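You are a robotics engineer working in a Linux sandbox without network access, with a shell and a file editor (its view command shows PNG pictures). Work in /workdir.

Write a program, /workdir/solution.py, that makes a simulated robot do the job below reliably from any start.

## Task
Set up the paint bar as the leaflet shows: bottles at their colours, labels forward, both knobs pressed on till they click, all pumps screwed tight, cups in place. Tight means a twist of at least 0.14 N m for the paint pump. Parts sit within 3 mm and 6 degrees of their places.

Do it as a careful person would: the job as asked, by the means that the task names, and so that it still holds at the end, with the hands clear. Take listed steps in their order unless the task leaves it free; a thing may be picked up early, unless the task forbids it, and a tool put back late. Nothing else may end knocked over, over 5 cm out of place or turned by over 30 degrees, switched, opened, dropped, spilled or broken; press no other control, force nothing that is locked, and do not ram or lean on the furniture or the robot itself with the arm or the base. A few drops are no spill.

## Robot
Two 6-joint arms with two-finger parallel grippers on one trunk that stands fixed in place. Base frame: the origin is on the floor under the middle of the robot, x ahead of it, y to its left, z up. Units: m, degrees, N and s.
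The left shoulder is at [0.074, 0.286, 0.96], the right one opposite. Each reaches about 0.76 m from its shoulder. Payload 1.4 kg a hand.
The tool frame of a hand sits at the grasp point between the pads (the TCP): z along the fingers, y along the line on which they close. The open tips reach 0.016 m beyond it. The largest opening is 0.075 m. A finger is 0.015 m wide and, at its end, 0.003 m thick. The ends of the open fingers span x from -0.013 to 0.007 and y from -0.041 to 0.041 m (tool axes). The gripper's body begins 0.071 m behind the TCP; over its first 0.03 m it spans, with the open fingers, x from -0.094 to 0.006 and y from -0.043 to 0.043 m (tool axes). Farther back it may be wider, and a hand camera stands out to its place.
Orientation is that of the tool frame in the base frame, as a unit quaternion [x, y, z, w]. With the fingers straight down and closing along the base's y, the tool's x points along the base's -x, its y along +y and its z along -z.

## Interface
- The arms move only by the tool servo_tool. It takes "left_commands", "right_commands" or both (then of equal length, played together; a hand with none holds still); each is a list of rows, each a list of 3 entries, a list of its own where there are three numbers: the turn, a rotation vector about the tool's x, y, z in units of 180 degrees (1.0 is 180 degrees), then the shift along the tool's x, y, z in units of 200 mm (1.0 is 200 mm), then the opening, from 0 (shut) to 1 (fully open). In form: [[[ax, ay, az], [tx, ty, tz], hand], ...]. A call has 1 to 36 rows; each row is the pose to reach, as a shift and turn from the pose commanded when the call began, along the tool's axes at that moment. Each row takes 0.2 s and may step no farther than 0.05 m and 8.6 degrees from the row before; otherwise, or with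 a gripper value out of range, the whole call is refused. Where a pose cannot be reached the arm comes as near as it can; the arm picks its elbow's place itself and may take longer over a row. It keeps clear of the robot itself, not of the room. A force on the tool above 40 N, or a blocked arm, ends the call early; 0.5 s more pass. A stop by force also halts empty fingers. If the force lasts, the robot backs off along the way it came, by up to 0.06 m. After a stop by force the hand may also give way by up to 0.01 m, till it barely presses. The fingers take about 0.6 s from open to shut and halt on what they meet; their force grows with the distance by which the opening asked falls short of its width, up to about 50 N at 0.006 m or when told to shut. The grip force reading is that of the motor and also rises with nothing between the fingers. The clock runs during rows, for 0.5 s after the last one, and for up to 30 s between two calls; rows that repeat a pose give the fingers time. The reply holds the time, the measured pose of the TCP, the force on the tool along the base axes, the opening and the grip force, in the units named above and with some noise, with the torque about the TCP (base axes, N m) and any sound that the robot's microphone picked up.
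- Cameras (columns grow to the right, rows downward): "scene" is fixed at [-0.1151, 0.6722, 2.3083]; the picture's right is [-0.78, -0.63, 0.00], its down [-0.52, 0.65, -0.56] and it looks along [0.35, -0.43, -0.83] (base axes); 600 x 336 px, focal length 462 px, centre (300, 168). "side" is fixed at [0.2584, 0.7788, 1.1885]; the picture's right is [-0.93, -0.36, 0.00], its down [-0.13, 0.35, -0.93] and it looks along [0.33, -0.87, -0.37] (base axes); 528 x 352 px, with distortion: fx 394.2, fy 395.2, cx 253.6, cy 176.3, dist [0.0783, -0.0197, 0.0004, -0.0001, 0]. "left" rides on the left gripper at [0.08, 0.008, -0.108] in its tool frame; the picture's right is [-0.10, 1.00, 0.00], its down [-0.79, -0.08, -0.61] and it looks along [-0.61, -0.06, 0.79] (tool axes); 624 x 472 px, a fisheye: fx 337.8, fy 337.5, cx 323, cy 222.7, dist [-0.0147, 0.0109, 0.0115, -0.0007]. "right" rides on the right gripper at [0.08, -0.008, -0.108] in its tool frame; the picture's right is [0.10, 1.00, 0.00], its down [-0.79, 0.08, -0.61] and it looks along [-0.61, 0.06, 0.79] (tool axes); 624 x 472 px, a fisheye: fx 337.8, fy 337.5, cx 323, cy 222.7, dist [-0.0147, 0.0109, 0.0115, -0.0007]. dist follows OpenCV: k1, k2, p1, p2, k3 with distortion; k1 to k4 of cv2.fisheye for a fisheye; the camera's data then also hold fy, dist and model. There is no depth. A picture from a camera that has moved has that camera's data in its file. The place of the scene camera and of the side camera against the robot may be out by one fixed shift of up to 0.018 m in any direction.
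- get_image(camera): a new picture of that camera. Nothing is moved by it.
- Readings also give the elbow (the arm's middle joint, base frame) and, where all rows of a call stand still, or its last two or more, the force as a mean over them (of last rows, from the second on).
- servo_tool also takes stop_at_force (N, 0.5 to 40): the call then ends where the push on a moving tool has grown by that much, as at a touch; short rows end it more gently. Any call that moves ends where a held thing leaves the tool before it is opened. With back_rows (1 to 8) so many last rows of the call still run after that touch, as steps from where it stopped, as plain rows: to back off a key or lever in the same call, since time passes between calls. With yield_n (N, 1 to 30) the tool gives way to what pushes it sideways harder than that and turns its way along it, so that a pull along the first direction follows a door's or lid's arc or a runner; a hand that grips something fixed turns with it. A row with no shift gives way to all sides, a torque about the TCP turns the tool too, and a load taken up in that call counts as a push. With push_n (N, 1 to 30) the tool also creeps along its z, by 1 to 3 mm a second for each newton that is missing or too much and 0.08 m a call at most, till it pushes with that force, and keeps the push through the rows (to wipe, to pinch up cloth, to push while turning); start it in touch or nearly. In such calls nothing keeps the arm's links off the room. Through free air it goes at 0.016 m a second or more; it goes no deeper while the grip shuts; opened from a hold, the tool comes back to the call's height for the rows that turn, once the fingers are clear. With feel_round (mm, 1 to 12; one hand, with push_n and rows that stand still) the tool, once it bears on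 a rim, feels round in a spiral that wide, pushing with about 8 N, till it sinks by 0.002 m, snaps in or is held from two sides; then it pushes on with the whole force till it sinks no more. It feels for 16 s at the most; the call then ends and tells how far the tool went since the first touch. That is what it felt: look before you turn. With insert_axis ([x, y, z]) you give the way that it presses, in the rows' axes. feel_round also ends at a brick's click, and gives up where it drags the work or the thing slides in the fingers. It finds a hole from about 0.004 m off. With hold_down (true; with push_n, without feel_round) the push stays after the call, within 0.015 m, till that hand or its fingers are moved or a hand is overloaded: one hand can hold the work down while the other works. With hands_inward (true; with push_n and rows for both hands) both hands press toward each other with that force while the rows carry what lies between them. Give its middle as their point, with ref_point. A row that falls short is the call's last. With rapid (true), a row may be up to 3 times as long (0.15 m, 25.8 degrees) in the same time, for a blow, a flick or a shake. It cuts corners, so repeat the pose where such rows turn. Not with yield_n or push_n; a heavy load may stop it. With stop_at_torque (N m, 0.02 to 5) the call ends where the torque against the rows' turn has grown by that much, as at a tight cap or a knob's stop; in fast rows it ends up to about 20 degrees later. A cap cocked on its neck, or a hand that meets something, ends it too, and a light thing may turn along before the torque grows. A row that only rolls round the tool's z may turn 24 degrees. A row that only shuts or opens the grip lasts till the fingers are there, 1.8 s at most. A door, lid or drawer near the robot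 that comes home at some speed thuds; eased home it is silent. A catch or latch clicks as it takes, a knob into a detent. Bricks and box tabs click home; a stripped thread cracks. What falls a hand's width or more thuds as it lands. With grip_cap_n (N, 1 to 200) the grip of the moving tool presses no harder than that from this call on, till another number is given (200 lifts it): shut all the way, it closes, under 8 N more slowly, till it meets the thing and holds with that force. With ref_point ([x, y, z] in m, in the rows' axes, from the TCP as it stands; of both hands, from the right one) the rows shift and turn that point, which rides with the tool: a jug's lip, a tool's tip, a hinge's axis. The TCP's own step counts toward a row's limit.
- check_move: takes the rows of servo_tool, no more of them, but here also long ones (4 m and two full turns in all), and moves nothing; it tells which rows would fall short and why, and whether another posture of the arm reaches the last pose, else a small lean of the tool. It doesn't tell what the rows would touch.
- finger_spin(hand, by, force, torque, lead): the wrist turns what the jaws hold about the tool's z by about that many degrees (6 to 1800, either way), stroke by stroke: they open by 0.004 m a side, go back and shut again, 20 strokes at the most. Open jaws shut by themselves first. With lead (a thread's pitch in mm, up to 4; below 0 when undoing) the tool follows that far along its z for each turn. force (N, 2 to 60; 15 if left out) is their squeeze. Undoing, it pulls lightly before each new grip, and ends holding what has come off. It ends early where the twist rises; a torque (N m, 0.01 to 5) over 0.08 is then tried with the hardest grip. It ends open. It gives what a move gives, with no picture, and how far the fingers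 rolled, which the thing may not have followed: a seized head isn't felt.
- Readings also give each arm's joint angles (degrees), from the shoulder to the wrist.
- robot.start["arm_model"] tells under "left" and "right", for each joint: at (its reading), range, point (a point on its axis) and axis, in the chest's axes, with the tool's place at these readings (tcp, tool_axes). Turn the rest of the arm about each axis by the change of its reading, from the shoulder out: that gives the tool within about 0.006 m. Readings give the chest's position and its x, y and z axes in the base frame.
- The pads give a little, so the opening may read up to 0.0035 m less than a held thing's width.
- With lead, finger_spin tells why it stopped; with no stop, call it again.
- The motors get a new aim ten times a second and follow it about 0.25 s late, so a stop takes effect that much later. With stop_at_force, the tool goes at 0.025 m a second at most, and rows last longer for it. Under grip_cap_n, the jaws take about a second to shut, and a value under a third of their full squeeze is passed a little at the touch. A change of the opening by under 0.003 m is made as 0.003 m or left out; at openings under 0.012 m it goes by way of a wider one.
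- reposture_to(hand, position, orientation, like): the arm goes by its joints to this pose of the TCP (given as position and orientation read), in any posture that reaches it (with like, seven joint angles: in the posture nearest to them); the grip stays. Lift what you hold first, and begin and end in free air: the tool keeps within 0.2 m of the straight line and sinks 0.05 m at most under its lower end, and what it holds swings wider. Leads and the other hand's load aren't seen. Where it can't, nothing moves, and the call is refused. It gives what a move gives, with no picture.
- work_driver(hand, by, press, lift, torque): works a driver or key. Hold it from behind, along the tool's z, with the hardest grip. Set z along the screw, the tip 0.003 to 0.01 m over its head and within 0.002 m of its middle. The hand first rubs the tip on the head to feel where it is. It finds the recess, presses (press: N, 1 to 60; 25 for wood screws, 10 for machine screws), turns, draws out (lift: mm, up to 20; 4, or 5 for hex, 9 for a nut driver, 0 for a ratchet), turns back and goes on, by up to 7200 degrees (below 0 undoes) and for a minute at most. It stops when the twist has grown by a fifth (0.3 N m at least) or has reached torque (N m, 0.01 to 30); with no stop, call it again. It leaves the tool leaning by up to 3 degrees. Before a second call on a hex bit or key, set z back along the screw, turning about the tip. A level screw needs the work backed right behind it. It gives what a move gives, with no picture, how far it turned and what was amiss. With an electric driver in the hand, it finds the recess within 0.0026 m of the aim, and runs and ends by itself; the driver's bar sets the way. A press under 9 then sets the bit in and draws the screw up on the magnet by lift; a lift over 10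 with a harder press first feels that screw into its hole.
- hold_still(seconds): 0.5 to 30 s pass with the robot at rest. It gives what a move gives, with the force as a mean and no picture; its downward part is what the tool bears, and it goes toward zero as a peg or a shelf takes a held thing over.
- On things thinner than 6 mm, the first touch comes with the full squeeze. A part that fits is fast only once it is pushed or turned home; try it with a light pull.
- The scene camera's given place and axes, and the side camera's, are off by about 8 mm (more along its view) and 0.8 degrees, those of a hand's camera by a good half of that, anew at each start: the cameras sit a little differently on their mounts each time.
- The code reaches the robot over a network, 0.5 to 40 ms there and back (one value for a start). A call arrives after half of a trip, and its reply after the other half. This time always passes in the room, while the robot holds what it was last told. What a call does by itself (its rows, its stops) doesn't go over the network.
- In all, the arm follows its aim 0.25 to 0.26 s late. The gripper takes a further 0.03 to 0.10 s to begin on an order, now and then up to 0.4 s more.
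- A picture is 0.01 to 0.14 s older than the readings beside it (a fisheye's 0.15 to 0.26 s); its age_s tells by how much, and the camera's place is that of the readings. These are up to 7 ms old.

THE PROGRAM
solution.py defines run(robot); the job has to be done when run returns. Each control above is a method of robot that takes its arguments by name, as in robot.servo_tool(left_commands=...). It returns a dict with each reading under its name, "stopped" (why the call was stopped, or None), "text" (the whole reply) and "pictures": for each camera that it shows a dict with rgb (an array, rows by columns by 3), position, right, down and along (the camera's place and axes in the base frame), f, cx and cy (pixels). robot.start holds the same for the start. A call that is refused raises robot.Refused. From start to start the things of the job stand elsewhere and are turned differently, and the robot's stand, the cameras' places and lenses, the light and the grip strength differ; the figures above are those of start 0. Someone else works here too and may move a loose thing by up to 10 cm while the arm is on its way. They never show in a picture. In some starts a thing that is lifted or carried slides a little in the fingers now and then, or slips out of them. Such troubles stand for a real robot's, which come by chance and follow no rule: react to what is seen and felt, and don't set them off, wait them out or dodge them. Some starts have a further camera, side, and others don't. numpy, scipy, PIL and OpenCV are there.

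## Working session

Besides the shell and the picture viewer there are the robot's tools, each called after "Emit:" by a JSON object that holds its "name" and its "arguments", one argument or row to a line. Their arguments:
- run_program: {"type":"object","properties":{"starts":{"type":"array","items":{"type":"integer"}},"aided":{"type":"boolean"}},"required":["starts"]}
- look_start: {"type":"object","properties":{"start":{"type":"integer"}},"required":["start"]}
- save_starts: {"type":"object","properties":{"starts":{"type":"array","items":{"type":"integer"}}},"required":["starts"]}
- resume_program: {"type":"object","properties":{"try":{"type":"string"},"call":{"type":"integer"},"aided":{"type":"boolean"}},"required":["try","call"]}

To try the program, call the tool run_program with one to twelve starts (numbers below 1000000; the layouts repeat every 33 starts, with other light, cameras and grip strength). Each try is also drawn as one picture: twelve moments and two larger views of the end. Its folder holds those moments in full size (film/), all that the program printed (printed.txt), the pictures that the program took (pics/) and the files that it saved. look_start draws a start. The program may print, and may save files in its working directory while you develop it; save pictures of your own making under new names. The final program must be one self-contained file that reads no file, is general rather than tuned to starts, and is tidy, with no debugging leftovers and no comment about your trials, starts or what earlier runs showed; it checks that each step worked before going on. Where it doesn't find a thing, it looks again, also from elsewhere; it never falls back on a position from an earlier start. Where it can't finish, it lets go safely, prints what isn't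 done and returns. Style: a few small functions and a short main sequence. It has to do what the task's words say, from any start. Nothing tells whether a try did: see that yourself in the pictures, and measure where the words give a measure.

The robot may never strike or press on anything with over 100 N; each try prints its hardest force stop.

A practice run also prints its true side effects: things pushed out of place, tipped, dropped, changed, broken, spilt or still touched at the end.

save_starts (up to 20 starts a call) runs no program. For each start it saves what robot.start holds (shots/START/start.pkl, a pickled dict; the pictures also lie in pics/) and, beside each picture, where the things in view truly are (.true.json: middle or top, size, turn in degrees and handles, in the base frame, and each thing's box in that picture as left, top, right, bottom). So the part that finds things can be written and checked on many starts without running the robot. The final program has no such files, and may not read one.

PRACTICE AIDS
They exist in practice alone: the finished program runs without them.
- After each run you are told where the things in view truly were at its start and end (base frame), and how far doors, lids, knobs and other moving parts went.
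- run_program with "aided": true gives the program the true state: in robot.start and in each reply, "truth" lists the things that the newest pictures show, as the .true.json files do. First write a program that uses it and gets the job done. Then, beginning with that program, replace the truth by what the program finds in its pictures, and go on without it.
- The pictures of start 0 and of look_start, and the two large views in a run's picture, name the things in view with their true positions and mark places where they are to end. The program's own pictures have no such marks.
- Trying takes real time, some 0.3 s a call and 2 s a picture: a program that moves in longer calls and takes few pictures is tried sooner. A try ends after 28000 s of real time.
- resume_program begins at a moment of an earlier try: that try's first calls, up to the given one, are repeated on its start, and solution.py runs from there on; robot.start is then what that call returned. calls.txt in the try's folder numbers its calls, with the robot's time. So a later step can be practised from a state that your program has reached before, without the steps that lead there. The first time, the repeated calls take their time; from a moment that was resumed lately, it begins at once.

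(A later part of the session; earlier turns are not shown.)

```bash
cd /workdir; cat src/50_finding.py src/25_kinds.py src/65_grips.py src/68_seats.py src/40_belief.py
```

```text
# ---------------------------------------------------------------- finding things

def probes(shape, T):
    """Points that should show the shape's paints, points round it that should not, and their weights."""
    rng, inside, outside = np.random.default_rng(0), {}, []
    for prism in (*shape.solids, *shape.marks):
        if prism.paint in (None, "steel"):
            continue
        low = max(prism.z0, prism.z1 - 0.004) if prism.crisp else prism.z0
        points = np.c_[prism.middle + 0.75 * prism.half * rng.uniform(-1, 1, (40, 2)), rng.uniform(low, prism.z1, 40)]
        for mark in shape.marks if prism.crisp else ():
            if mark.round:
                points = points[norm(points[:, :2] - mark.middle, axis=1) > mark.corner + 0.002]
        inside.setdefault(prism.paint, []).extend(points[:int(4 + 16 / len(shape.solids) ** 2 + 80 * (2 * prism.half.max() + prism.z1 - low))])
        ring = np.concatenate([prism.ring(z, 0.007) for z in (low, (low + prism.z1) / 2, prism.z1)])
        ring = rng.permutation(ring[shape.distance(ring) > 0.006]) if len(ring) else ring
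        outside += [(point, PAINT[prism.paint]) for point in ring[:int(5 + 24 / len(shape.solids) ** 2 + 120 * prism.half.max())]]
    rows = [(point, PAINT[paint], 1 / len(points) / len(inside)) for paint, points in inside.items() for point in points]
    rows += [(point, paint, -0.7 / len(outside)) for point, paint in outside]
    points, paints, weights = map(np.array, zip(*rows))
    return apply(T, points), paints, weights


def agreement(views, points, paints):
    votes, shown = np.sum([view.votes(points.astype(np.float32), paints) for view in views], 0)
    return votes / (shown + 0.3)


def distinct(poses, scores, count, shift, turn):
    """The indices of the best poses that differ from each other by this shift or turn."""
    kept, left = [], np.argsort(-scores)
    while len(left) and len(kept) < count:
        kept.append(left[0])
        same_turn = (np.einsum("nij,ij->n", poses[left, :3, :3], poses[left[0], :3, :3]) - 1) / 2 > np.cos(turn)
        left = left[~same_turn | (norm(poses[left, :3, 3] - poses[left[0], :3, 3], axis=1) > shift)]
    return kept


def slant(name, T):
    """By how many degrees a thing in about this pose may lean more or less: by more if it is propped on another."""
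    return 7 if name in PARTS and 0.3 < lean(T) < 1.35 else KINDS[name].lean


def hunches(views, name, rests, spots, count, riders):
    """Poses near the spots (x, y) at which the pictures' colours suit this kind of thing and what rides on it."""
    kind, tilt = KINDS[name], slant(name, rests[0])
    points, paints, weights = map(np.concatenate, zip(probes(kind.shape, np.eye(4)), *(probes(*rider) for rider in riders[:5])))
    keys, rng = apply(rests, np.array(kind.key[0]) / 1e3), np.random.default_rng(0)
    hits = agreement(views, np.c_[spots, np.full(len(spots), keys[0, 2])], PAINT[kind.key[1]])
    seeds = spots[[k for k in np.argsort(-hits)[:kind.seeds] if hits[k] > 0.15]]
    poses = (at(*seeds.T)[:, None] @ shifted(rests, keys * (-1, -1, 0))).reshape(-1, 4, 4)
    jitter = np.r_[rad([tilt ** 2 / 6, tilt ** 2 / 6, 3 + tilt]), 0.003, 0.003, min(tilt, 3) / 2e3]
    for share, keep in ((4, 2500), (1, 6 * count), (1, 4 * count), (1, 3 * count), (1, 2 * count), (1, count)):
        if not len(poses):
            break
        scores = agreement(views, apply(poses, points[::share]), paints[::share]) @ weights[::share]
        poses = poses[np.argsort(-scores)[:keep] if share > 1 else distinct(poses, scores, keep, 0.014, rad(40))]
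        if share == 1 and keep > count:
            steps = rng.normal(size=(24, 6)) * jitter * keep / count / 4 * (np.arange(24) > 0)[:, None]
            poses = nudged(np.tile(poses, (24, 1, 1)), np.repeat(steps, len(poses), 0))
    return poses


def label_sign(view, T, others):
    """Above zero where the bottle's front shows print, below where it is plain."""
    points = apply(T, np.stack(grid(np.linspace(-0.012, 0.012, 7), [-0.024], np.linspace(0.04, 0.072, 14)), 1))
    facing, seen = -T[:3, 1] @ unit(view.camera[:3, 3] - points[0]), view.sees(points, others).reshape(7, 14).all(1)
    if facing < 0.2 or seen.sum() < 3:
        return 0.0
    light = np.log(view.colours(view.pixels(points)).mean(-1) + 10).reshape(7, 14)[seen]
    return seen.mean() * facing * np.clip(np.median(abs(light[:, 2:] - light[:, :-2]).mean(1)) / 0.06 - 1, -1, 1)


def hole_sign(view, T, others):
    """Above zero where the knob's lower end is dark in its middle, below where it is plain."""
    points = apply(T, np.concatenate([apply(turns(8), (radius, 0, -0.0145)) for radius in (0.0015, 0.0054)]))
    facing = -T[:3, 2] @ unit(view.camera[:3, 3] - points[0])
    if facing < 0.3 or not view.sees(points, others).all():
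        return 0.0
    middle, rim = np.log(view.colours(view.pixels(points))[:, 1:].mean(-1) + 3).reshape(2, 8)
    return facing ** 2 * np.clip((np.median(rim) - middle.mean()) / 0.12 - 1, -1, 1)


def corner_sign(view, T, others):
    """Above zero where the knob's lower end fills the corners of its outline better than the upper one, which is chamfered."""
    sight = unit(apply(inv(T), view.camera[:3, 3]))
    end, limb, outward, along = grid((-1, 1), (-1, 1), (-0.003, 0, 0.003), (-0.0005, 0, 0.0005))
    points = apply(T, np.outer(limb * (0.0084 + outward + along), unit(np.cross(sight, UP))) + np.outer(end * (0.0137 + outward - along), UP))
    inner, corner, outer = np.moveaxis(tint(view.colours(view.pixels(points)), view.table)[:, 0].reshape(2, 2, 3, 3).mean(-1), -1, 0)
    usable = (view.sees(points, others).reshape(2, 2, 9).all(-1) & (outer - inner > 0.25)).all(0)
    fills = np.clip((outer - corner) / np.maximum(outer - inner, 0.25), 0, 1)
    return max(1 - 2 * sight[2] ** 2, 0) * np.clip((fills[0] - fills[1]) @ usable, -0.6, 0.6) / 2


def end_sign(view, T, others):
    return (hole_sign(view, T, others) + corner_sign(view, T, others)) * min(0.22 / norm(view.camera[:3, 3] - T[:3, 3]), 1) ** 3


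def spout_signs(view, poses, others):
    """Above zero where the pump's spout shows black between lighter flanks, below where something else shows there.
    Where a pump or an arm is behind it, black tells nothing."""
    eye, line = view.camera[:3, 3], apply(poses, np.linspace((0.015, 0, 0.031), (0.025, 0, 0.031), 5))
    points = line + np.multiply.outer((0, 0.009, -0.009, 0.003, -0.003), unit(np.cross(eye - line, poses[:, None, :3, 0])))
    dark = [(PUMP, poses[0])] + [each for each in others if each[0] is PUMP or isinstance(each[0], Balls)]
    clear = unhidden(eye, (2.5 * points - 1.5 * eye).reshape(-1, 3), dark).reshape(points.shape[:-1])
    tints = tint(view.colours(view.pixels(points[:3])), view.table) - PAINT_MEAN[PAINT["black"]]
    middle, *flanks = np.clip(3.2 - 5 * tints[..., 2], 0, 1) * np.clip(2 - 10 * norm(tints[..., :2], axis=-1), 0, 1)
    blot = np.minimum(middle, (flanks * clear[1:3]).sum(0) / np.maximum(clear[1:3].sum(0), 1))
    seen = view.sees(line.reshape(-1, 3), others).reshape(middle.shape) & clear[3:].all(0)
    return (seen * (middle - 0.35 - 0.65 * blot)).mean(1) * (0.4 + abs(unit(eye - poses[0, :3, 3]) @ poses[0, :3, 2]))


def one_by_one(sign):
    return lambda view, poses, others: np.array([sign(view, T, others) for T in poses])


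# The ways round that the outline does not tell apart, and the sign that does.
SIGNS = {"knob": (pose(rot(0, [0, np.pi])), one_by_one(end_sign)), "pump": (turns(36), spout_signs),
         **dict.fromkeys(COLOURS, (turns(4), one_by_one(label_sign)))}
FACES = {"knob": (0, 0, -1), "pump": (0, 0, 1), **dict.fromkeys(COLOURS, (0, -1, 0))}


def turns(count, span=360):
    return at(yaw=rad(span) * np.arange(count) / count)


def lying(z, lean=90):
    return pose(rot(1, rad(lean)), (0, 0, z))


# A kind of thing: how many there are, groups of poses in which it may rest (but for x and y), a point that
# shows a telling paint, how many places to try, the edge support that proves it, how far it may lean
# (degrees), how far to the left of the base it is laid out, its weight (N), and how it may lie after a fall.
Kind = namedtuple("Kind", "shape number rests key seeds proof lean sides weight fallen", defaults=[0.0, []])
TABLE, TRAY_TOP = 0.74, 0.746
STANDING = at(z=0.743)
LEFT, RIGHT, MIDDLE = (0.0, 0.62), (-0.62, -0.08), (-0.25, 0.25)
KINDS = {
    "base": Kind(BASE, 1, [turns(72) @ at(z=TABLE)], ((33, -59, 24), "red"), 250, 0.4, 0.05, MIDDLE, 6.0),
    "left tray": Kind(TRAY, 1, [turns(1) @ at(z=TABLE)], ((0, 0, 6), "tray"), 2000, 0.2, 0.05, (0.15, 0.5)),
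    "right tray": Kind(TRAY, 1, [turns(1) @ at(z=TABLE)], ((0, 0, 6), "tray"), 2000, 0.2, 0.05, (-0.5, -0.15)),
    "rack": Kind(RACK, 1, [turns(36, 180) @ at(z=TRAY_TOP)], ((0, 0, 105), "wood"), 1200, 0.33, 0.2, RIGHT),
    **{colour: Kind(BOTTLES[colour], 1, [turns(6, 90) @ STANDING], ((0, 0, 80), colour), 1500 if colour == "white" else 200, 0.3, 0.5, LEFT,
                    2.7, [turns(24) @ lying(TABLE + 0.026 * np.sin(rad(lean)), lean) for lean in (90, 65, 45, 25)]) for colour in COLOURS[::-1]},
    "plate": Kind(PLATE, 1, [turns(36, 180) @ at(z=0.753)], ((0, 0, 8), "wood"), 1500, 0.35, 1, RIGHT, 0.5),
    "rail": Kind(RAIL, 1, [turns(36, 180) @ STANDING], ((0, 0, 16), "slate"), 900, 0.35, 1.5, (-0.15, 0.6), 1.0),
    "leaflet": Kind(LEAFLET, 1, [turns(1) @ lying(TABLE, -65)], ((10, 0, 0), "white"), 2000, 0.2, 4, MIDDLE),
    "cup": Kind(CUP, 4, [turns(1) @ STANDING], ((0, 0, 20), "cup"), 3000, 0.4, 3, LEFT,
                0.0, [turns(12) @ lying(0.758, 82), turns(1) @ lying(0.775, 180)]),
    "knob": Kind(KNOB, 2, [turns(9, 180) @ lying(0.754), turns(1) @ at(z=0.76)], ((0, 0, 0), "teal"), 150, 0.5, 2, RIGHT),
    "pump": Kind(PUMP, 4, [turns(36) @ lying(0.76), turns(1) @ at(z=0.86), turns(6) @ lying(0.856, 15)], ((0, 0, 0), "black"), 500, 0.33, 5, RIGHT, 0.25),
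}


# ---------------------------------------------------------------- ways to hold the things

GRIP = np.dtype([("pose", float, (4, 4)), ("width", float), ("opening", float), ("cost", float), ("final", bool), ("skew", float)])
ROUND = np.arange(0, 360, 10)


def grips(point, depth, width, opening, azimuths, tilts, rolls=(0, 180), best=0, cost=0.0, final=True, skews=(0,)):
    """Grips in a thing's own axes (mm, degrees), with the finger tips this deep past the point.
    The point is turned by each azimuth. Those that are not final only serve to lay the thing elsewhere.
    Fingers that come skew swing the thing round as they shut."""
    azimuth, tilt, roll, skew = grid(azimuths, tilts, rolls, skews)
    found = np.zeros(len(tilt), GRIP)
    points = rot(2, rad(azimuth)) @ np.array(point) / 1e3
    found["pose"] = tool_pose(points, rad(azimuth), rad(tilt), rad(roll)) @ at(z=depth / 1e3 - 0.016)
    found["width"], found["opening"], found["final"], found["skew"] = width / 1e3, opening / 1e3, final, rad(skew)
    found["cost"] = cost + abs(tilt - best) / 60 + abs(skew) / 12
    return found


def as_taken(grips):
    """The grips as the fingers come to them."""
    taken = grips.copy()
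    taken["pose"] = grips["pose"] @ at(yaw=grips["skew"])
    return taken


def usable(shape, *families):
    """The grips in which the hand, but for its finger tips, is clear of the thing, both shut and open."""
    found = np.concatenate(families)
    for version, key, room in ((np.copy, "width", 0.004), (as_taken, "opening", 0.0)):
        balls = hand_balls(found[key] + room)
        free = clearance([(shape, np.eye(4))], apply(version(found)["pose"], balls[..., :3]), balls[..., 3])
        found = found[((free > np.clip(-0.1 * balls[..., 2] - 0.002, 0.0005, 0.01)) | (balls[..., 2] > 0.004)).all(1)]
    return found


GRIPS = {
    "base": usable(BASE, *[grips((way * BACK_ROW, y, 24), 9, 16.6, 42, [90 * way], (0, 15, 30, 45), cost=abs(y) / 2)
                           for way in (1, -1) for y in (0, 66, -66)],
                   *[grips((x, way * 61.4, 24), 9, 11.3, 36, [90 - 90 * way], (0, 15, 30, 45), cost=0.5) for way in (1, -1) for x in (33, -33)]),
    **{colour: usable(BOTTLES[colour], *[grips((0, 0, 123.5), 10, 22, 50, ROUND, [tilt], best=20) for tilt in (0, 15, 30, 45, 60, 75, 88)])
       for colour in COLOURS},
    "plate": usable(PLATE, grips((0, 0, 4), 5, 42, 62, (0, 180), (0, 10, 20, 30, 45))),
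    "knob": usable(KNOB, *[grips((0, 0, 3), depth, 18.4, 36, ROUND, np.arange(0, 140, 10), best=45, cost=cost) for depth, cost in ((6.5, 0), (3.5, 0.5))],
                   grips((0, 0, 0), 5, 29, 44, ROUND, [90], (90, 270), best=90, cost=1, final=False)),
    "pump": usable(PUMP, *[grips((0, 0, z), depth, 33, 50, ROUND, np.arange(0, 130, 10), best=30, cost=cost) for z, depth, cost in ((0, 9, 0), (2, 4, 0.4))],
                   *[grips((0, 0, z), 4.5, width, width + 18, ROUND, np.arange(30, 151, 15), best=90, cost=cost, final=False)
                     for z, width, cost in ((-22, 12, 0.5), (-55, 6, 1), (30, 21, 1))],
                   *[grips((0, 0, z), 4, 6, 20, ROUND, np.arange(30, 151, 10), best=90, cost=cost, final=False, skews=(-26, -13, 0, 13, 26))
                     for z, cost in ((-78, 1.2), (-100, 1.5))],
                   *[grips((0, 0, z), 2, width, width + 10, np.arange(0, 360, 7.5), np.arange(20, 161, 10), best=90, cost=3, final=False, skews=skews)
                     for z, width, skews in ((30, 21, (-10, 0, 10)), (17, 9, (-10, 0, 10)), (-100, 6, (-26, -13, 0, 13, 26)))],
                   *[grips(point, 4, width, width + 10, ROUND, [90], (90, 270), best=90, cost=cost, final=False, skews=(-13, 0, 13))
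                     for point, width, cost in (((-12, 0, 0), 18, 1), ((-9.5, 0, 30), 10.8, 3))]),
    "rail": usable(RAIL, grips((0, 0, 10), 4, 46, 66, (0, 180), (0, 15, 30, 45), final=False),
                   grips((2, 0, 16), 6, 32, 44, (90, 270), (0, 20, 40, 45, 50), best=45),
                   *[grips((x, y, 16), 6, 6, 20, (0, 180), (0, 15, 30), cost=0.5) for x in (33, -33) for y in (20, -20)]),
    "cup": usable(CUP, grips((0, 0, 29), 7, 38, 53, ROUND, (0, 15, 30, 45), best=15),
                  grips((0, 0, 24), 6, 37.5, 53, ROUND, (45, 55, 65), best=15, cost=1),
                  *[grips((0, 0, z), 6, width, 53, ROUND, tilts, best=90, cost=2, final=False)
                    for z, width, tilts in ((20, 37, (75, 90, 105)), (12, 34.5, (120, 135, 150)))]),
}
# From above, with the wrist over the thing: the shut fingers just over a knob, and the grips that turn a pump.
WORKING_GRIPS = {
    "knob": usable(KNOB, grips((0, 0, 14.5), -5, 0, 0, ROUND, (5, 10, 15, 25), [0], best=10)),
    "pump": usable(Shape(PUMP.solids, bulges=[Prism(None, 12, 18, 26, 35, 21.5)]),
                   grips((0, 0, 3), 5, 33, 45, ROUND, (5, 15, 25, 35), [0], best=15),
                   grips((-2, 0, 30), 4, 21, 34, (-20, -10, 0, 10, 20, 160, 170, 180, 190, 200), (5, 15, 25, 35), [0], best=15, cost=9)),
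}


# Where each thing belongs on the base: its poses there, and the mouths that it passes on its way in, the highest
# first. For each: how far over its place the thing is then, the point that enters first (from the thing's origin, in
# the base's axes), and the play. A square thing is hooked in by a corner, and drawn aside with a force (N).
Seat = namedtuple("Seat", "name poses mouths draw", defaults=[0.0])
Mouth = namedtuple("Mouth", "rim foot play", defaults=[0.0015])
STATION_XS, POST_XS, BACK_Y, FRONT_Y = (np.array(mm) / 1e3 for mm in (STATIONS, POSTS, BACK_ROW, FRONT_ROW))
SEATS = (
    *[Seat(colour, at([x], BACK_Y, 0.008), [Mouth(0.016, (0.024, -0.024, 0))], 1.0) for colour, x in zip(COLOURS, STATION_XS)],
    Seat("plate", at(0, BACK_Y, 0.1175) @ turns(2), [Mouth(0.0335, (0, 0, 0))]),
    *[Seat("knob", at(x, BACK_Y, 0.1415) @ turns(36), [Mouth(0.024, (0, 0, -0.0145))]) for x in POST_XS],
    *[Seat("pump", at(x, BACK_Y, 0.1447) @ turns(36), [Mouth(0.107, (0, 0, -0.1075), 0.004), Mouth(0.0085, (0, 0, -0.009))]) for x in STATION_XS],
    Seat("rail", at(0, FRONT_Y, 0.018) @ turns(2), [Mouth(0.006, (0.13, -0.023, 0))], 2.5),
    *[Seat("cup", at(x, FRONT_Y, 0.023) @ turns(12), [Mouth(0.011, (0, 0, 0))]) for x in STATION_XS[::-1]],
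)
PARTS = {seat.name for seat in SEATS}


# ---------------------------------------------------------------- what the robot believes

def spread(turn, shift):
    """The covariance of a nudge from its spreads in degrees and millimetres."""
    return np.diag(np.r_[rad(turn) * np.ones(3), np.array(shift) * np.ones(3) / 1e3]) ** 2


class Belief:
    """A Kalman filter over the errors of the joints, the cameras' mounts and the things' poses."""

    def __init__(self):
        self.cov, self.frames = np.zeros((0, 0)), []

    def enrol(self, frame, cov):
        frame.block = slice(len(self.cov), len(self.cov) + len(cov))
        self.cov = np.pad(self.cov, (0, len(cov)))
        self.frames.append(frame)
        self.loosen(frame, cov)

    def loosen(self, frame, cov, keep=1.0):
        """Adds doubt about a frame, and keeps the given share of its old error."""
        self.cov[frame.block] *= np.reshape(keep, (-1, 1))
        self.cov[:, frame.block] *= keep
        self.cov[frame.block, frame.block] += cov

    def doubt(self, slope):
        return slope @ self.cov @ slope.T

    def absorb(self, slope, doubt, found):
        gain = self.cov @ slope.T @ np.linalg.inv(np.eye(6) + found.information @ doubt)
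        steps = gain @ found.pull
        self.cov -= gain @ found.information @ slope @ self.cov
        self.cov = (self.cov + self.cov.T) / 2
        for frame in self.frames:
            frame.correct(steps[frame.block])


class Frame:
    """Something that rides on its parent, or stands in the room, at a pose that is not known exactly."""

    def __init__(self, belief, parent, local, cov):
        self.belief, self.parent, self.local = belief, parent, local
        belief.enrol(self, cov)

    @property
    def pose(self):
        return self.parent.pose @ self.local if self.parent else self.local

    def correct(self, step):
        self.local = nudged(self.local, step)

    def slope(self, point):
        """How the errors nudge a frame that rides on this one at the point."""
        slope = self.parent.slope(point) if self.parent else np.zeros((6, len(self.belief.cov)))
        R = self.parent.pose[:3, :3] if self.parent else np.eye(3)
        slope[:, self.block] += np.block([[R, 0 * R], [np.cross(R.T, point - self.pose[:3, 3]).T, R]])
        return slope

    def put(self, parent, T, cov):
        """Starts afresh at a pose in the room, with a doubt in the room's axes."""
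        self.parent, self.local = parent, inv(parent.pose) @ T if parent else T
        R = np.kron(np.eye(2), parent.pose[:3, :3] if parent else np.eye(3))
        self.belief.loosen(self, R.T @ cov @ R, keep=0.0)


class Joints:
    """Where an arm truly is: its stand and its joints' zeros are off, it sags, it has slack, and its turret has play."""

    ZERO, SAG = rad([0.3, 0.5, 0.5, 2.8, 1.8, 2.8]), rad([0, 0.06, 0.15, 0.4, 0.4, 0.1])
    SLACK, PLAY = rad(0.12), rad(0.14)

    def __init__(self, belief, side, q):
        self.belief, self.side, self.q, self.lag, self.errors = belief, side, q, 0.0, np.zeros(18)
        self.stand = Frame(belief, None, at(*shoulder(side)), spread(0.5, (6, 4, 3)))
        belief.enrol(self, np.diag(np.r_[self.ZERO, self.SAG, np.full(6, self.SLACK)]) ** 2)
        self.correct(0)

    def basis(self, q):
        return np.c_[np.eye(6), np.diag(weight_torques(self.side, q)), np.eye(6)]

    def correct(self, step):
        self.errors += step
        self.mix, self.foot = self.basis(self.q), self.stand.pose @ at(*-shoulder(self.side))
        self.bias = self.mix @ self.errors - self.lag * np.eye(6)[0]
        self.pose = self.place(self.q)

    def place(self, q):
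        """The tool's true pose at these readings."""
        return self.foot @ forward(self.side, q + self.bias)

    def solve(self, T):
        """The readings at which the tool truly has this pose."""
        return inverse(self.side, inv(self.foot) @ T) - self.bias

    def room(self, q):
        """How far the readings are from the joints' ends, which come sooner where a joint's zero is off."""
        shift = 1.5 * self.bias
        return np.minimum(q + np.minimum(shift, 0) - JOINT_MIN, JOINT_MAX - q - np.maximum(shift, 0)).min(-1)

    def slope(self, point):
        slope = self.stand.slope(point)
        slope[:, self.block] = jacobian(self.side, self.q + self.bias, apply(inv(self.foot), point)) @ self.mix
        return slope

    def lag_at(self, q):
        return np.clip(self.lag + q[0] - self.q[0], -self.PLAY, self.PLAY)

    def stand_at(self, q, lag=None):
        """Takes a new reading; the farther the arm has moved, the less is left of its old slack."""
        keep = np.exp(-norm(q - self.q) / 1.5 - min(norm(q - self.q), 0.02))
        shares = np.r_[np.ones(12), np.full(6, keep)]
        self.belief.loosen(self, np.diag((1 - shares ** 2) * self.SLACK ** 2), shares)
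        self.q, self.lag = q, self.lag_at(q) if lag is None else lag
        self.correct((shares - 1) * self.errors)
```

```bash
cd /workdir; cat src/55_arm.py; cd w; cat t72.py; timeout 300 python t72.py 2>&1 | tail -40
```

```text
# ---------------------------------------------------------------- driving an arm

WIDEST = 0.075
BACK_OFF = at(z=-0.04)


class Trouble(Exception):
    """A step went wrong; it may be tried again."""


class NoWay(Trouble):
    """A move was not begun."""


def read_tool(reply, side):
    return pose(Rotation.from_quat(reply[side + "_orientation"]).as_matrix(), reply[side + "_position"])


def read_camera(picture):
    return pose(np.transpose([picture["right"], picture["down"], picture["along"]]), picture["position"])


# The joints are springs (N m per radian) with friction: each trails its order by a slack that builds up over a short way.
# The shoulder's slack grows with the weight on it.
STIFFNESS = np.array([80, 80, 75, 10.5, 10, 10])
SLACK, SLACK_GAIN = rad([0.24, 0.2, 0.45, 0.42, 0.32, 0.34]), rad([0, 0.045, 0, 0, 0, 0])
SLACK_WAY = rad([0.25, 0.08, 0.07, 0.11, 0.19, 0.15])


def trail(slack, move, most):
    full = most * np.sign(move)
    return full + (slack - full) * np.exp(-abs(move) / SLACK_WAY)


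class Arm:
    """Poses are true poses in the room; q are joint angles as the arm reads them.
    The order last given is q plus the slack, the flex under the load's weight and the press, and a trim."""

    def __init__(self, robot, belief, side):
        self.robot, self.side, self.opening, self.tables, self.heard = robot, side, WIDEST, [], []
        self.load, self.hold, self.stops = None, None, np.zeros((0, 6))
        reading = read_tool(robot.start, side)
        self.mount = inv(reading) @ read_camera(robot.start["pictures"][side])
        self.joints = Joints(belief, side, inverse(side, reading))
        self.camera = Frame(belief, self.joints, self.mount, spread(0.3, 4))
        self.order, self.slack, self.trim = self.joints.q, np.zeros(6), np.zeros(6)
        self.read(robot.start)

    @property
    def pose(self):
        return self.joints.pose

    def as_held(self):
        """The grip on the load as it is seen to be."""
        grip = self.hold.copy()
        grip["pose"] = inv(self.load.local)
        return grip

    def read(self, reply):
        self.reply, self.width = reply, reply[self.side + "_width"]
        self.force = np.array(reply.get(self.side + "_mean force", reply[self.side + "_contact_force"]))
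        self.joints.stand_at(inverse(self.side, read_tool(reply, self.side)))
        self.heard.append(str(reply.get("heard")))

    def balls(self, q=None, width=None):
        q, width = self.joints.q if q is None else q, self.width if width is None else width
        centres, radii = arm_balls(self.side, q + self.joints.bias, width)
        return apply(self.joints.foot, centres), radii

    def flex(self, qs, push=None, spot=None):
        """How far the orders must lead the joints to bear the load, and to push with a force at a spot of the tool."""
        axes, points, tools = chain(self.side, qs)
        middle = apply(self.load.local, self.load.shape.centre) if self.load else np.zeros(3)
        forces = [(middle, UP * self.load.kind.weight if self.load else 0 * UP), (middle if spot is None else spot, 0 * UP if push is None else push)]
        return sum(np.cross(axes, apply(tools, where)[..., None, :] - points) @ force for where, force in forces) / STIFFNESS

    def most_slack(self, q):
        return SLACK + SLACK_GAIN * abs(weight_torques(self.side, q))

    def twist(self, point):
        """The torque on the hand about an upright axis through a point."""
        return self.reply[self.side + "_ft_torque"][2] + np.cross(self.pose[:3, 3] - point, self.force)[2]

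    def play(self, orders, **options):
        """Runs one row for each order."""
        steps = inv(forward(self.side, self.order)) @ forward(self.side, orders)
        rows = [[(rotvec(step) / np.pi).tolist(), (step[:3, 3] / 0.2).tolist(), self.opening / WIDEST] for step in steps]
        try:
            self.read(self.robot.servo_tool(**{self.side + "_commands": rows}, **options))
        except self.robot.Refused as refusal:
            raise Trouble(f"a move was refused ({refusal})") from None
        self.order = orders[-1]
        if self.reply["stopped"]:
            self.take_stop(self.reply["stopped"])

    def take_stop(self, reason):
        """A stop sets the order to the place reached. It is harmless if the arm only lagged at the end of a long reach."""
        q, aim = self.joints.q, self.order - self.slack - self.trim - self.flex(self.order)
        sag = self.flex(q) * ("left the tool" not in reason)
        self.slack, self.trim = -np.clip(sag, -self.most_slack(q), self.most_slack(q)), np.zeros(6)
        self.order = q + sag + self.slack
        if "blocked" not in reason or norm(gap(*forward(self.side, [q, aim]))[3:]) > 0.05 or norm(self.force) > 12:
            raise Trouble(f"the {self.side} arm was {reason}")

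    def pause(self, rows=1, **options):
        self.play([self.order] * rows, **options)

    def reaches(self, qs):
        return self.joints.room(qs) > min(-rad(1.5), self.joints.room(self.joints.q) - 0.01)

    def follow(self, path, pace=0.04, push=None, spot=None):
        """Goes along a dense path, at most the pace (m) a row, starting and stopping gently.
        With a push (N) it is in touch with something; else it goes through free air."""
        if not self.reaches(path).all():
            raise Trouble(f"the {self.side} arm cannot reach")
        while len(path):
            slacks, most = [self.slack], self.most_slack(path[-1])
            for move in np.diff(np.r_[[self.joints.q], path], axis=0):
                slacks.append(trail(slacks[-1], move, most))
            orders = np.r_[[self.order], path + slacks[1:] + self.flex(path, push, spot) + self.trim]
            steps = gap(*forward(self.side, [orders[:-1], orders[1:]]))
            way = np.r_[0, np.cumsum(np.maximum(norm(steps[:, :3], axis=1) / min(rad(8), 4 * pace), norm(steps[:, 3:], axis=1) / pace) + 1e-9)]
            end = max(np.searchsorted(way, 22, "right") - 1, 1)
            time = np.linspace(0, 1, min(int(1.3 * way[end]) + 2, 35))[1:]
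            marks = way[end] * (time - 0.3 * np.sin(2 * np.pi * time) / (2 * np.pi))
            self.slack = slacks[end]
            rows = np.transpose([np.interp(np.r_[0, marks, way[end]], way, joint) for joint in orders.T])
            self.play(rows[1:])
            if push is None and not self.reply["stopped"]:
                self.review(rows, path[end - 1])
            path = path[end:]

    def review(self, rows, aim):
        """After rows meant for free air: goes back along them if the arm has met something, else learns from them."""
        weight, q = self.load.kind.weight if self.load else 0.0, self.joints.q
        resisted = (norm(self.force + UP * weight) - weight / 2) * (norm(gap(*forward(self.side, [q, aim]))[3:]) > 0.004)
        if resisted > 7:
            self.play(rows[max(norm(rows - q, axis=1).argmin() - 2, 0):][::-1])
            raise Trouble(f"the {self.side} arm has met something")
        if resisted < 4.5:
            self.learn(aim - q, self.most_slack(q))

    def learn(self, short, most):
        """Puts down what a move fell short by to slack, then to trim, and the rest to a misjudged order."""
        slack = np.clip(self.slack + 0.77 * short, -most, most)
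        trim, bound = self.trim + short + self.slack - slack, most + 0.4 * abs(self.flex(self.joints.q))
        self.slack, self.trim = slack, np.clip(trim, -bound, bound)
        self.order = self.order + self.trim - trim

    def line(self, T):
        """The path on which the tool goes straight to a pose."""
        step = gap(self.pose, T)
        return self.joints.solve(between(self.pose, T, np.linspace(0, 1, int(100 * norm(step[3:]) + 30 * norm(step[:3])) + 2)[1:]))

    def glide(self, T, pace=0.02, push=None, spot=None):
        self.follow(self.line(T), pace, push, spot)

    def back_off(self):
        """Draws the hand back along its fingers, as far as the joints allow."""
        path = self.line(self.pose @ BACK_OFF)
        self.follow(path[np.logical_and.accumulate(self.reaches(path))], 0.02)

    def miss(self, aim, point=(0, 0, 0)):
        """How far this point of the tool is from where the pose puts it; the height matters less."""
        return norm((apply(aim, point) - apply(self.pose, point)) * (1, 1, 0.55)) + 0.02 * norm(gap(self.pose, aim)[:3])

    def settle(self, aim, within, tries, point=(0, 0, 0)):
        for _ in range(tries):
            if self.miss(aim, point) > within:
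                self.glide(aim)

    def grip(self, opening, force=200):
        self.opening = np.clip(opening, 0, WIDEST)
        self.pause(grip_cap_n=force)

    def snap(self, picture=None):
        """A view of the hand's camera."""
        if picture is None:
            self.pause()
            picture = self.robot.get_image(camera=self.side)["pictures"][self.side]
            self.joints.stand_at(inverse(self.side, read_camera(picture) @ inv(self.mount)))
        view = View(picture, self.width, self.camera.local)
        if len(self.tables) < 9:
            self.tables.append(table_colour(view.rgb))
        view.arm, view.q, view.lag, view.camera = self, self.joints.q, self.joints.lag, self.camera.pose
        view.table = np.median(self.tables, 0)
        return view


import glob,re
for f in sorted(glob.glob('/workdir/runs/0[12][0-9]_start*/log.txt')):
    L=open(f,errors='ignore').read().split('\n'); take=None; t0=None; p0=None
    for i,l in enumerate(L):
        if l.startswith('#  take'): take=l.split()[2]+' '+' '.join(l.split()[6:10])
        m=re.match(r'(\d+) t=([\d.]+) .*p=\[([^\]]*)\].* w=([\d.]+)',l)
        if m and 'grip_cap_n' in l and float(m[4])>2: t0=float(m[2]); p0=m[3]; n0=int(m[1])
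        if m and 'left the tool' in l:
            nxt=next((x for x in L[i:] if 'SETBACK' in x),'').split('|')[-1].replace('take_stop < play < follow < _f < ','')
            print(f.split('/')[3],m[1],take,'dt %.1f'%(float(m[2])-t0),'from',[round(float(v)) for v in p0.split()],'at',[round(float(v)) for v in m[3].split()],nxt[:50])
018_start10 428 red tilt 30 w 22 dt 1.5 from [471, 459, 877] at [479, 461, 920]  glide < take < take < fetch < install
018_start2 1686 rail tilt 45 w 32 dt 6.7 from [414, 138, 768] at [442, 122, 1024]  travel < insert < install
018_start3 127 white tilt 60 w 22 dt 1.7 from [669, 213, 869] at [675, 211, 915]  glide < take < take < fetch < install
018_start3 1894 rail tilt 30 w 6 dt 5.9 from [480, -185, 927] at [355, -435, 1025]  travel < park < free_hands
018_start6 88 white tilt 45 w 22 dt 1.6 from [704, 207, 880] at [712, 206, 926]  glide < take < take < fetch < install
018_start6 160 white tilt 45 w 22 dt 1.4 from [706, 208, 876] at [719, 206, 944]  glide < take < take < fetch < install
018_start6 1273 pump tilt 52 w 33 dt 20.0 from [429, -54, 894] at [416, -29, 893]  turn_once < screw_on < install
018_start8 1415 rail tilt 30 w 6 dt 3.7 from [513, 381, 764] at [534, 329, 840]  travel < insert < install
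020_start15 85 white tilt 30 w 22 dt 1.5 from [575, 224, 873] at [578, 224, 908]  glide < take < take < fetch < install
020_start15 1712 pump tilt 42 w 33 dt 14.8 from [432, -176, 896] at [451, -181, 894]  turn_once < screw_on < install
020_start15 1780 pump tilt 42 w 33 dt 8.5 from [428, -180, 889] at [447, -190, 889]  turn_once < screw_on < install
020_start16 775 pump tilt 30 w 33 dt 15.5 from [441, -20, 897] at [448, 9, 893]  turn_once < screw_on < install
020_start18 467 knob tilt 0 w 18 dt 4.8 from [313, -331, 763] at [308, -204, 792]  travel < set_down < fetch < install
021_start22 1228 cup tilt 45 w 38 dt 4.7 from [460, 232, 776] at [389, 113, 887]  travel < insert < install
021_start24 137 yellow tilt 30 w 22 dt 1.5 from [529, 270, 878] at [540, 269, 924]  glide < take < take < fetch < install
021_start24 1273 pump tilt 25 w 33 dt 8.9 from [437, -66, 894] at [453, -51, 893]  twist_on < turn_once < screw_on < install
021_start25 1310 cup tilt 45 w 38 dt 3.2 from [458, 409, 784] at [460, 409, 814]  glide < take < take < fetch < install
021_start25 1311 cup tilt 45 w 38 dt 3.6 from [458, 409, 784] at [460, 410, 814]  take_stop < play < pause < snap < snap < look < _
021_start26 1078 pump tilt 11 w 33 dt 13.2 from [427, -113, 894] at [447, -99, 891]  glide < turn_once < screw_on < install
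022_start31 141 yellow tilt 30 w 22 dt 6.5 from [517, 276, 878] at [537, -7, 935]  travel < insert < install
022_start33 740 pump tilt 41 w 33 dt 18.7 from [432, 8, 897] at [444, 38, 892]  twist_on < turn_once < screw_on < install
```

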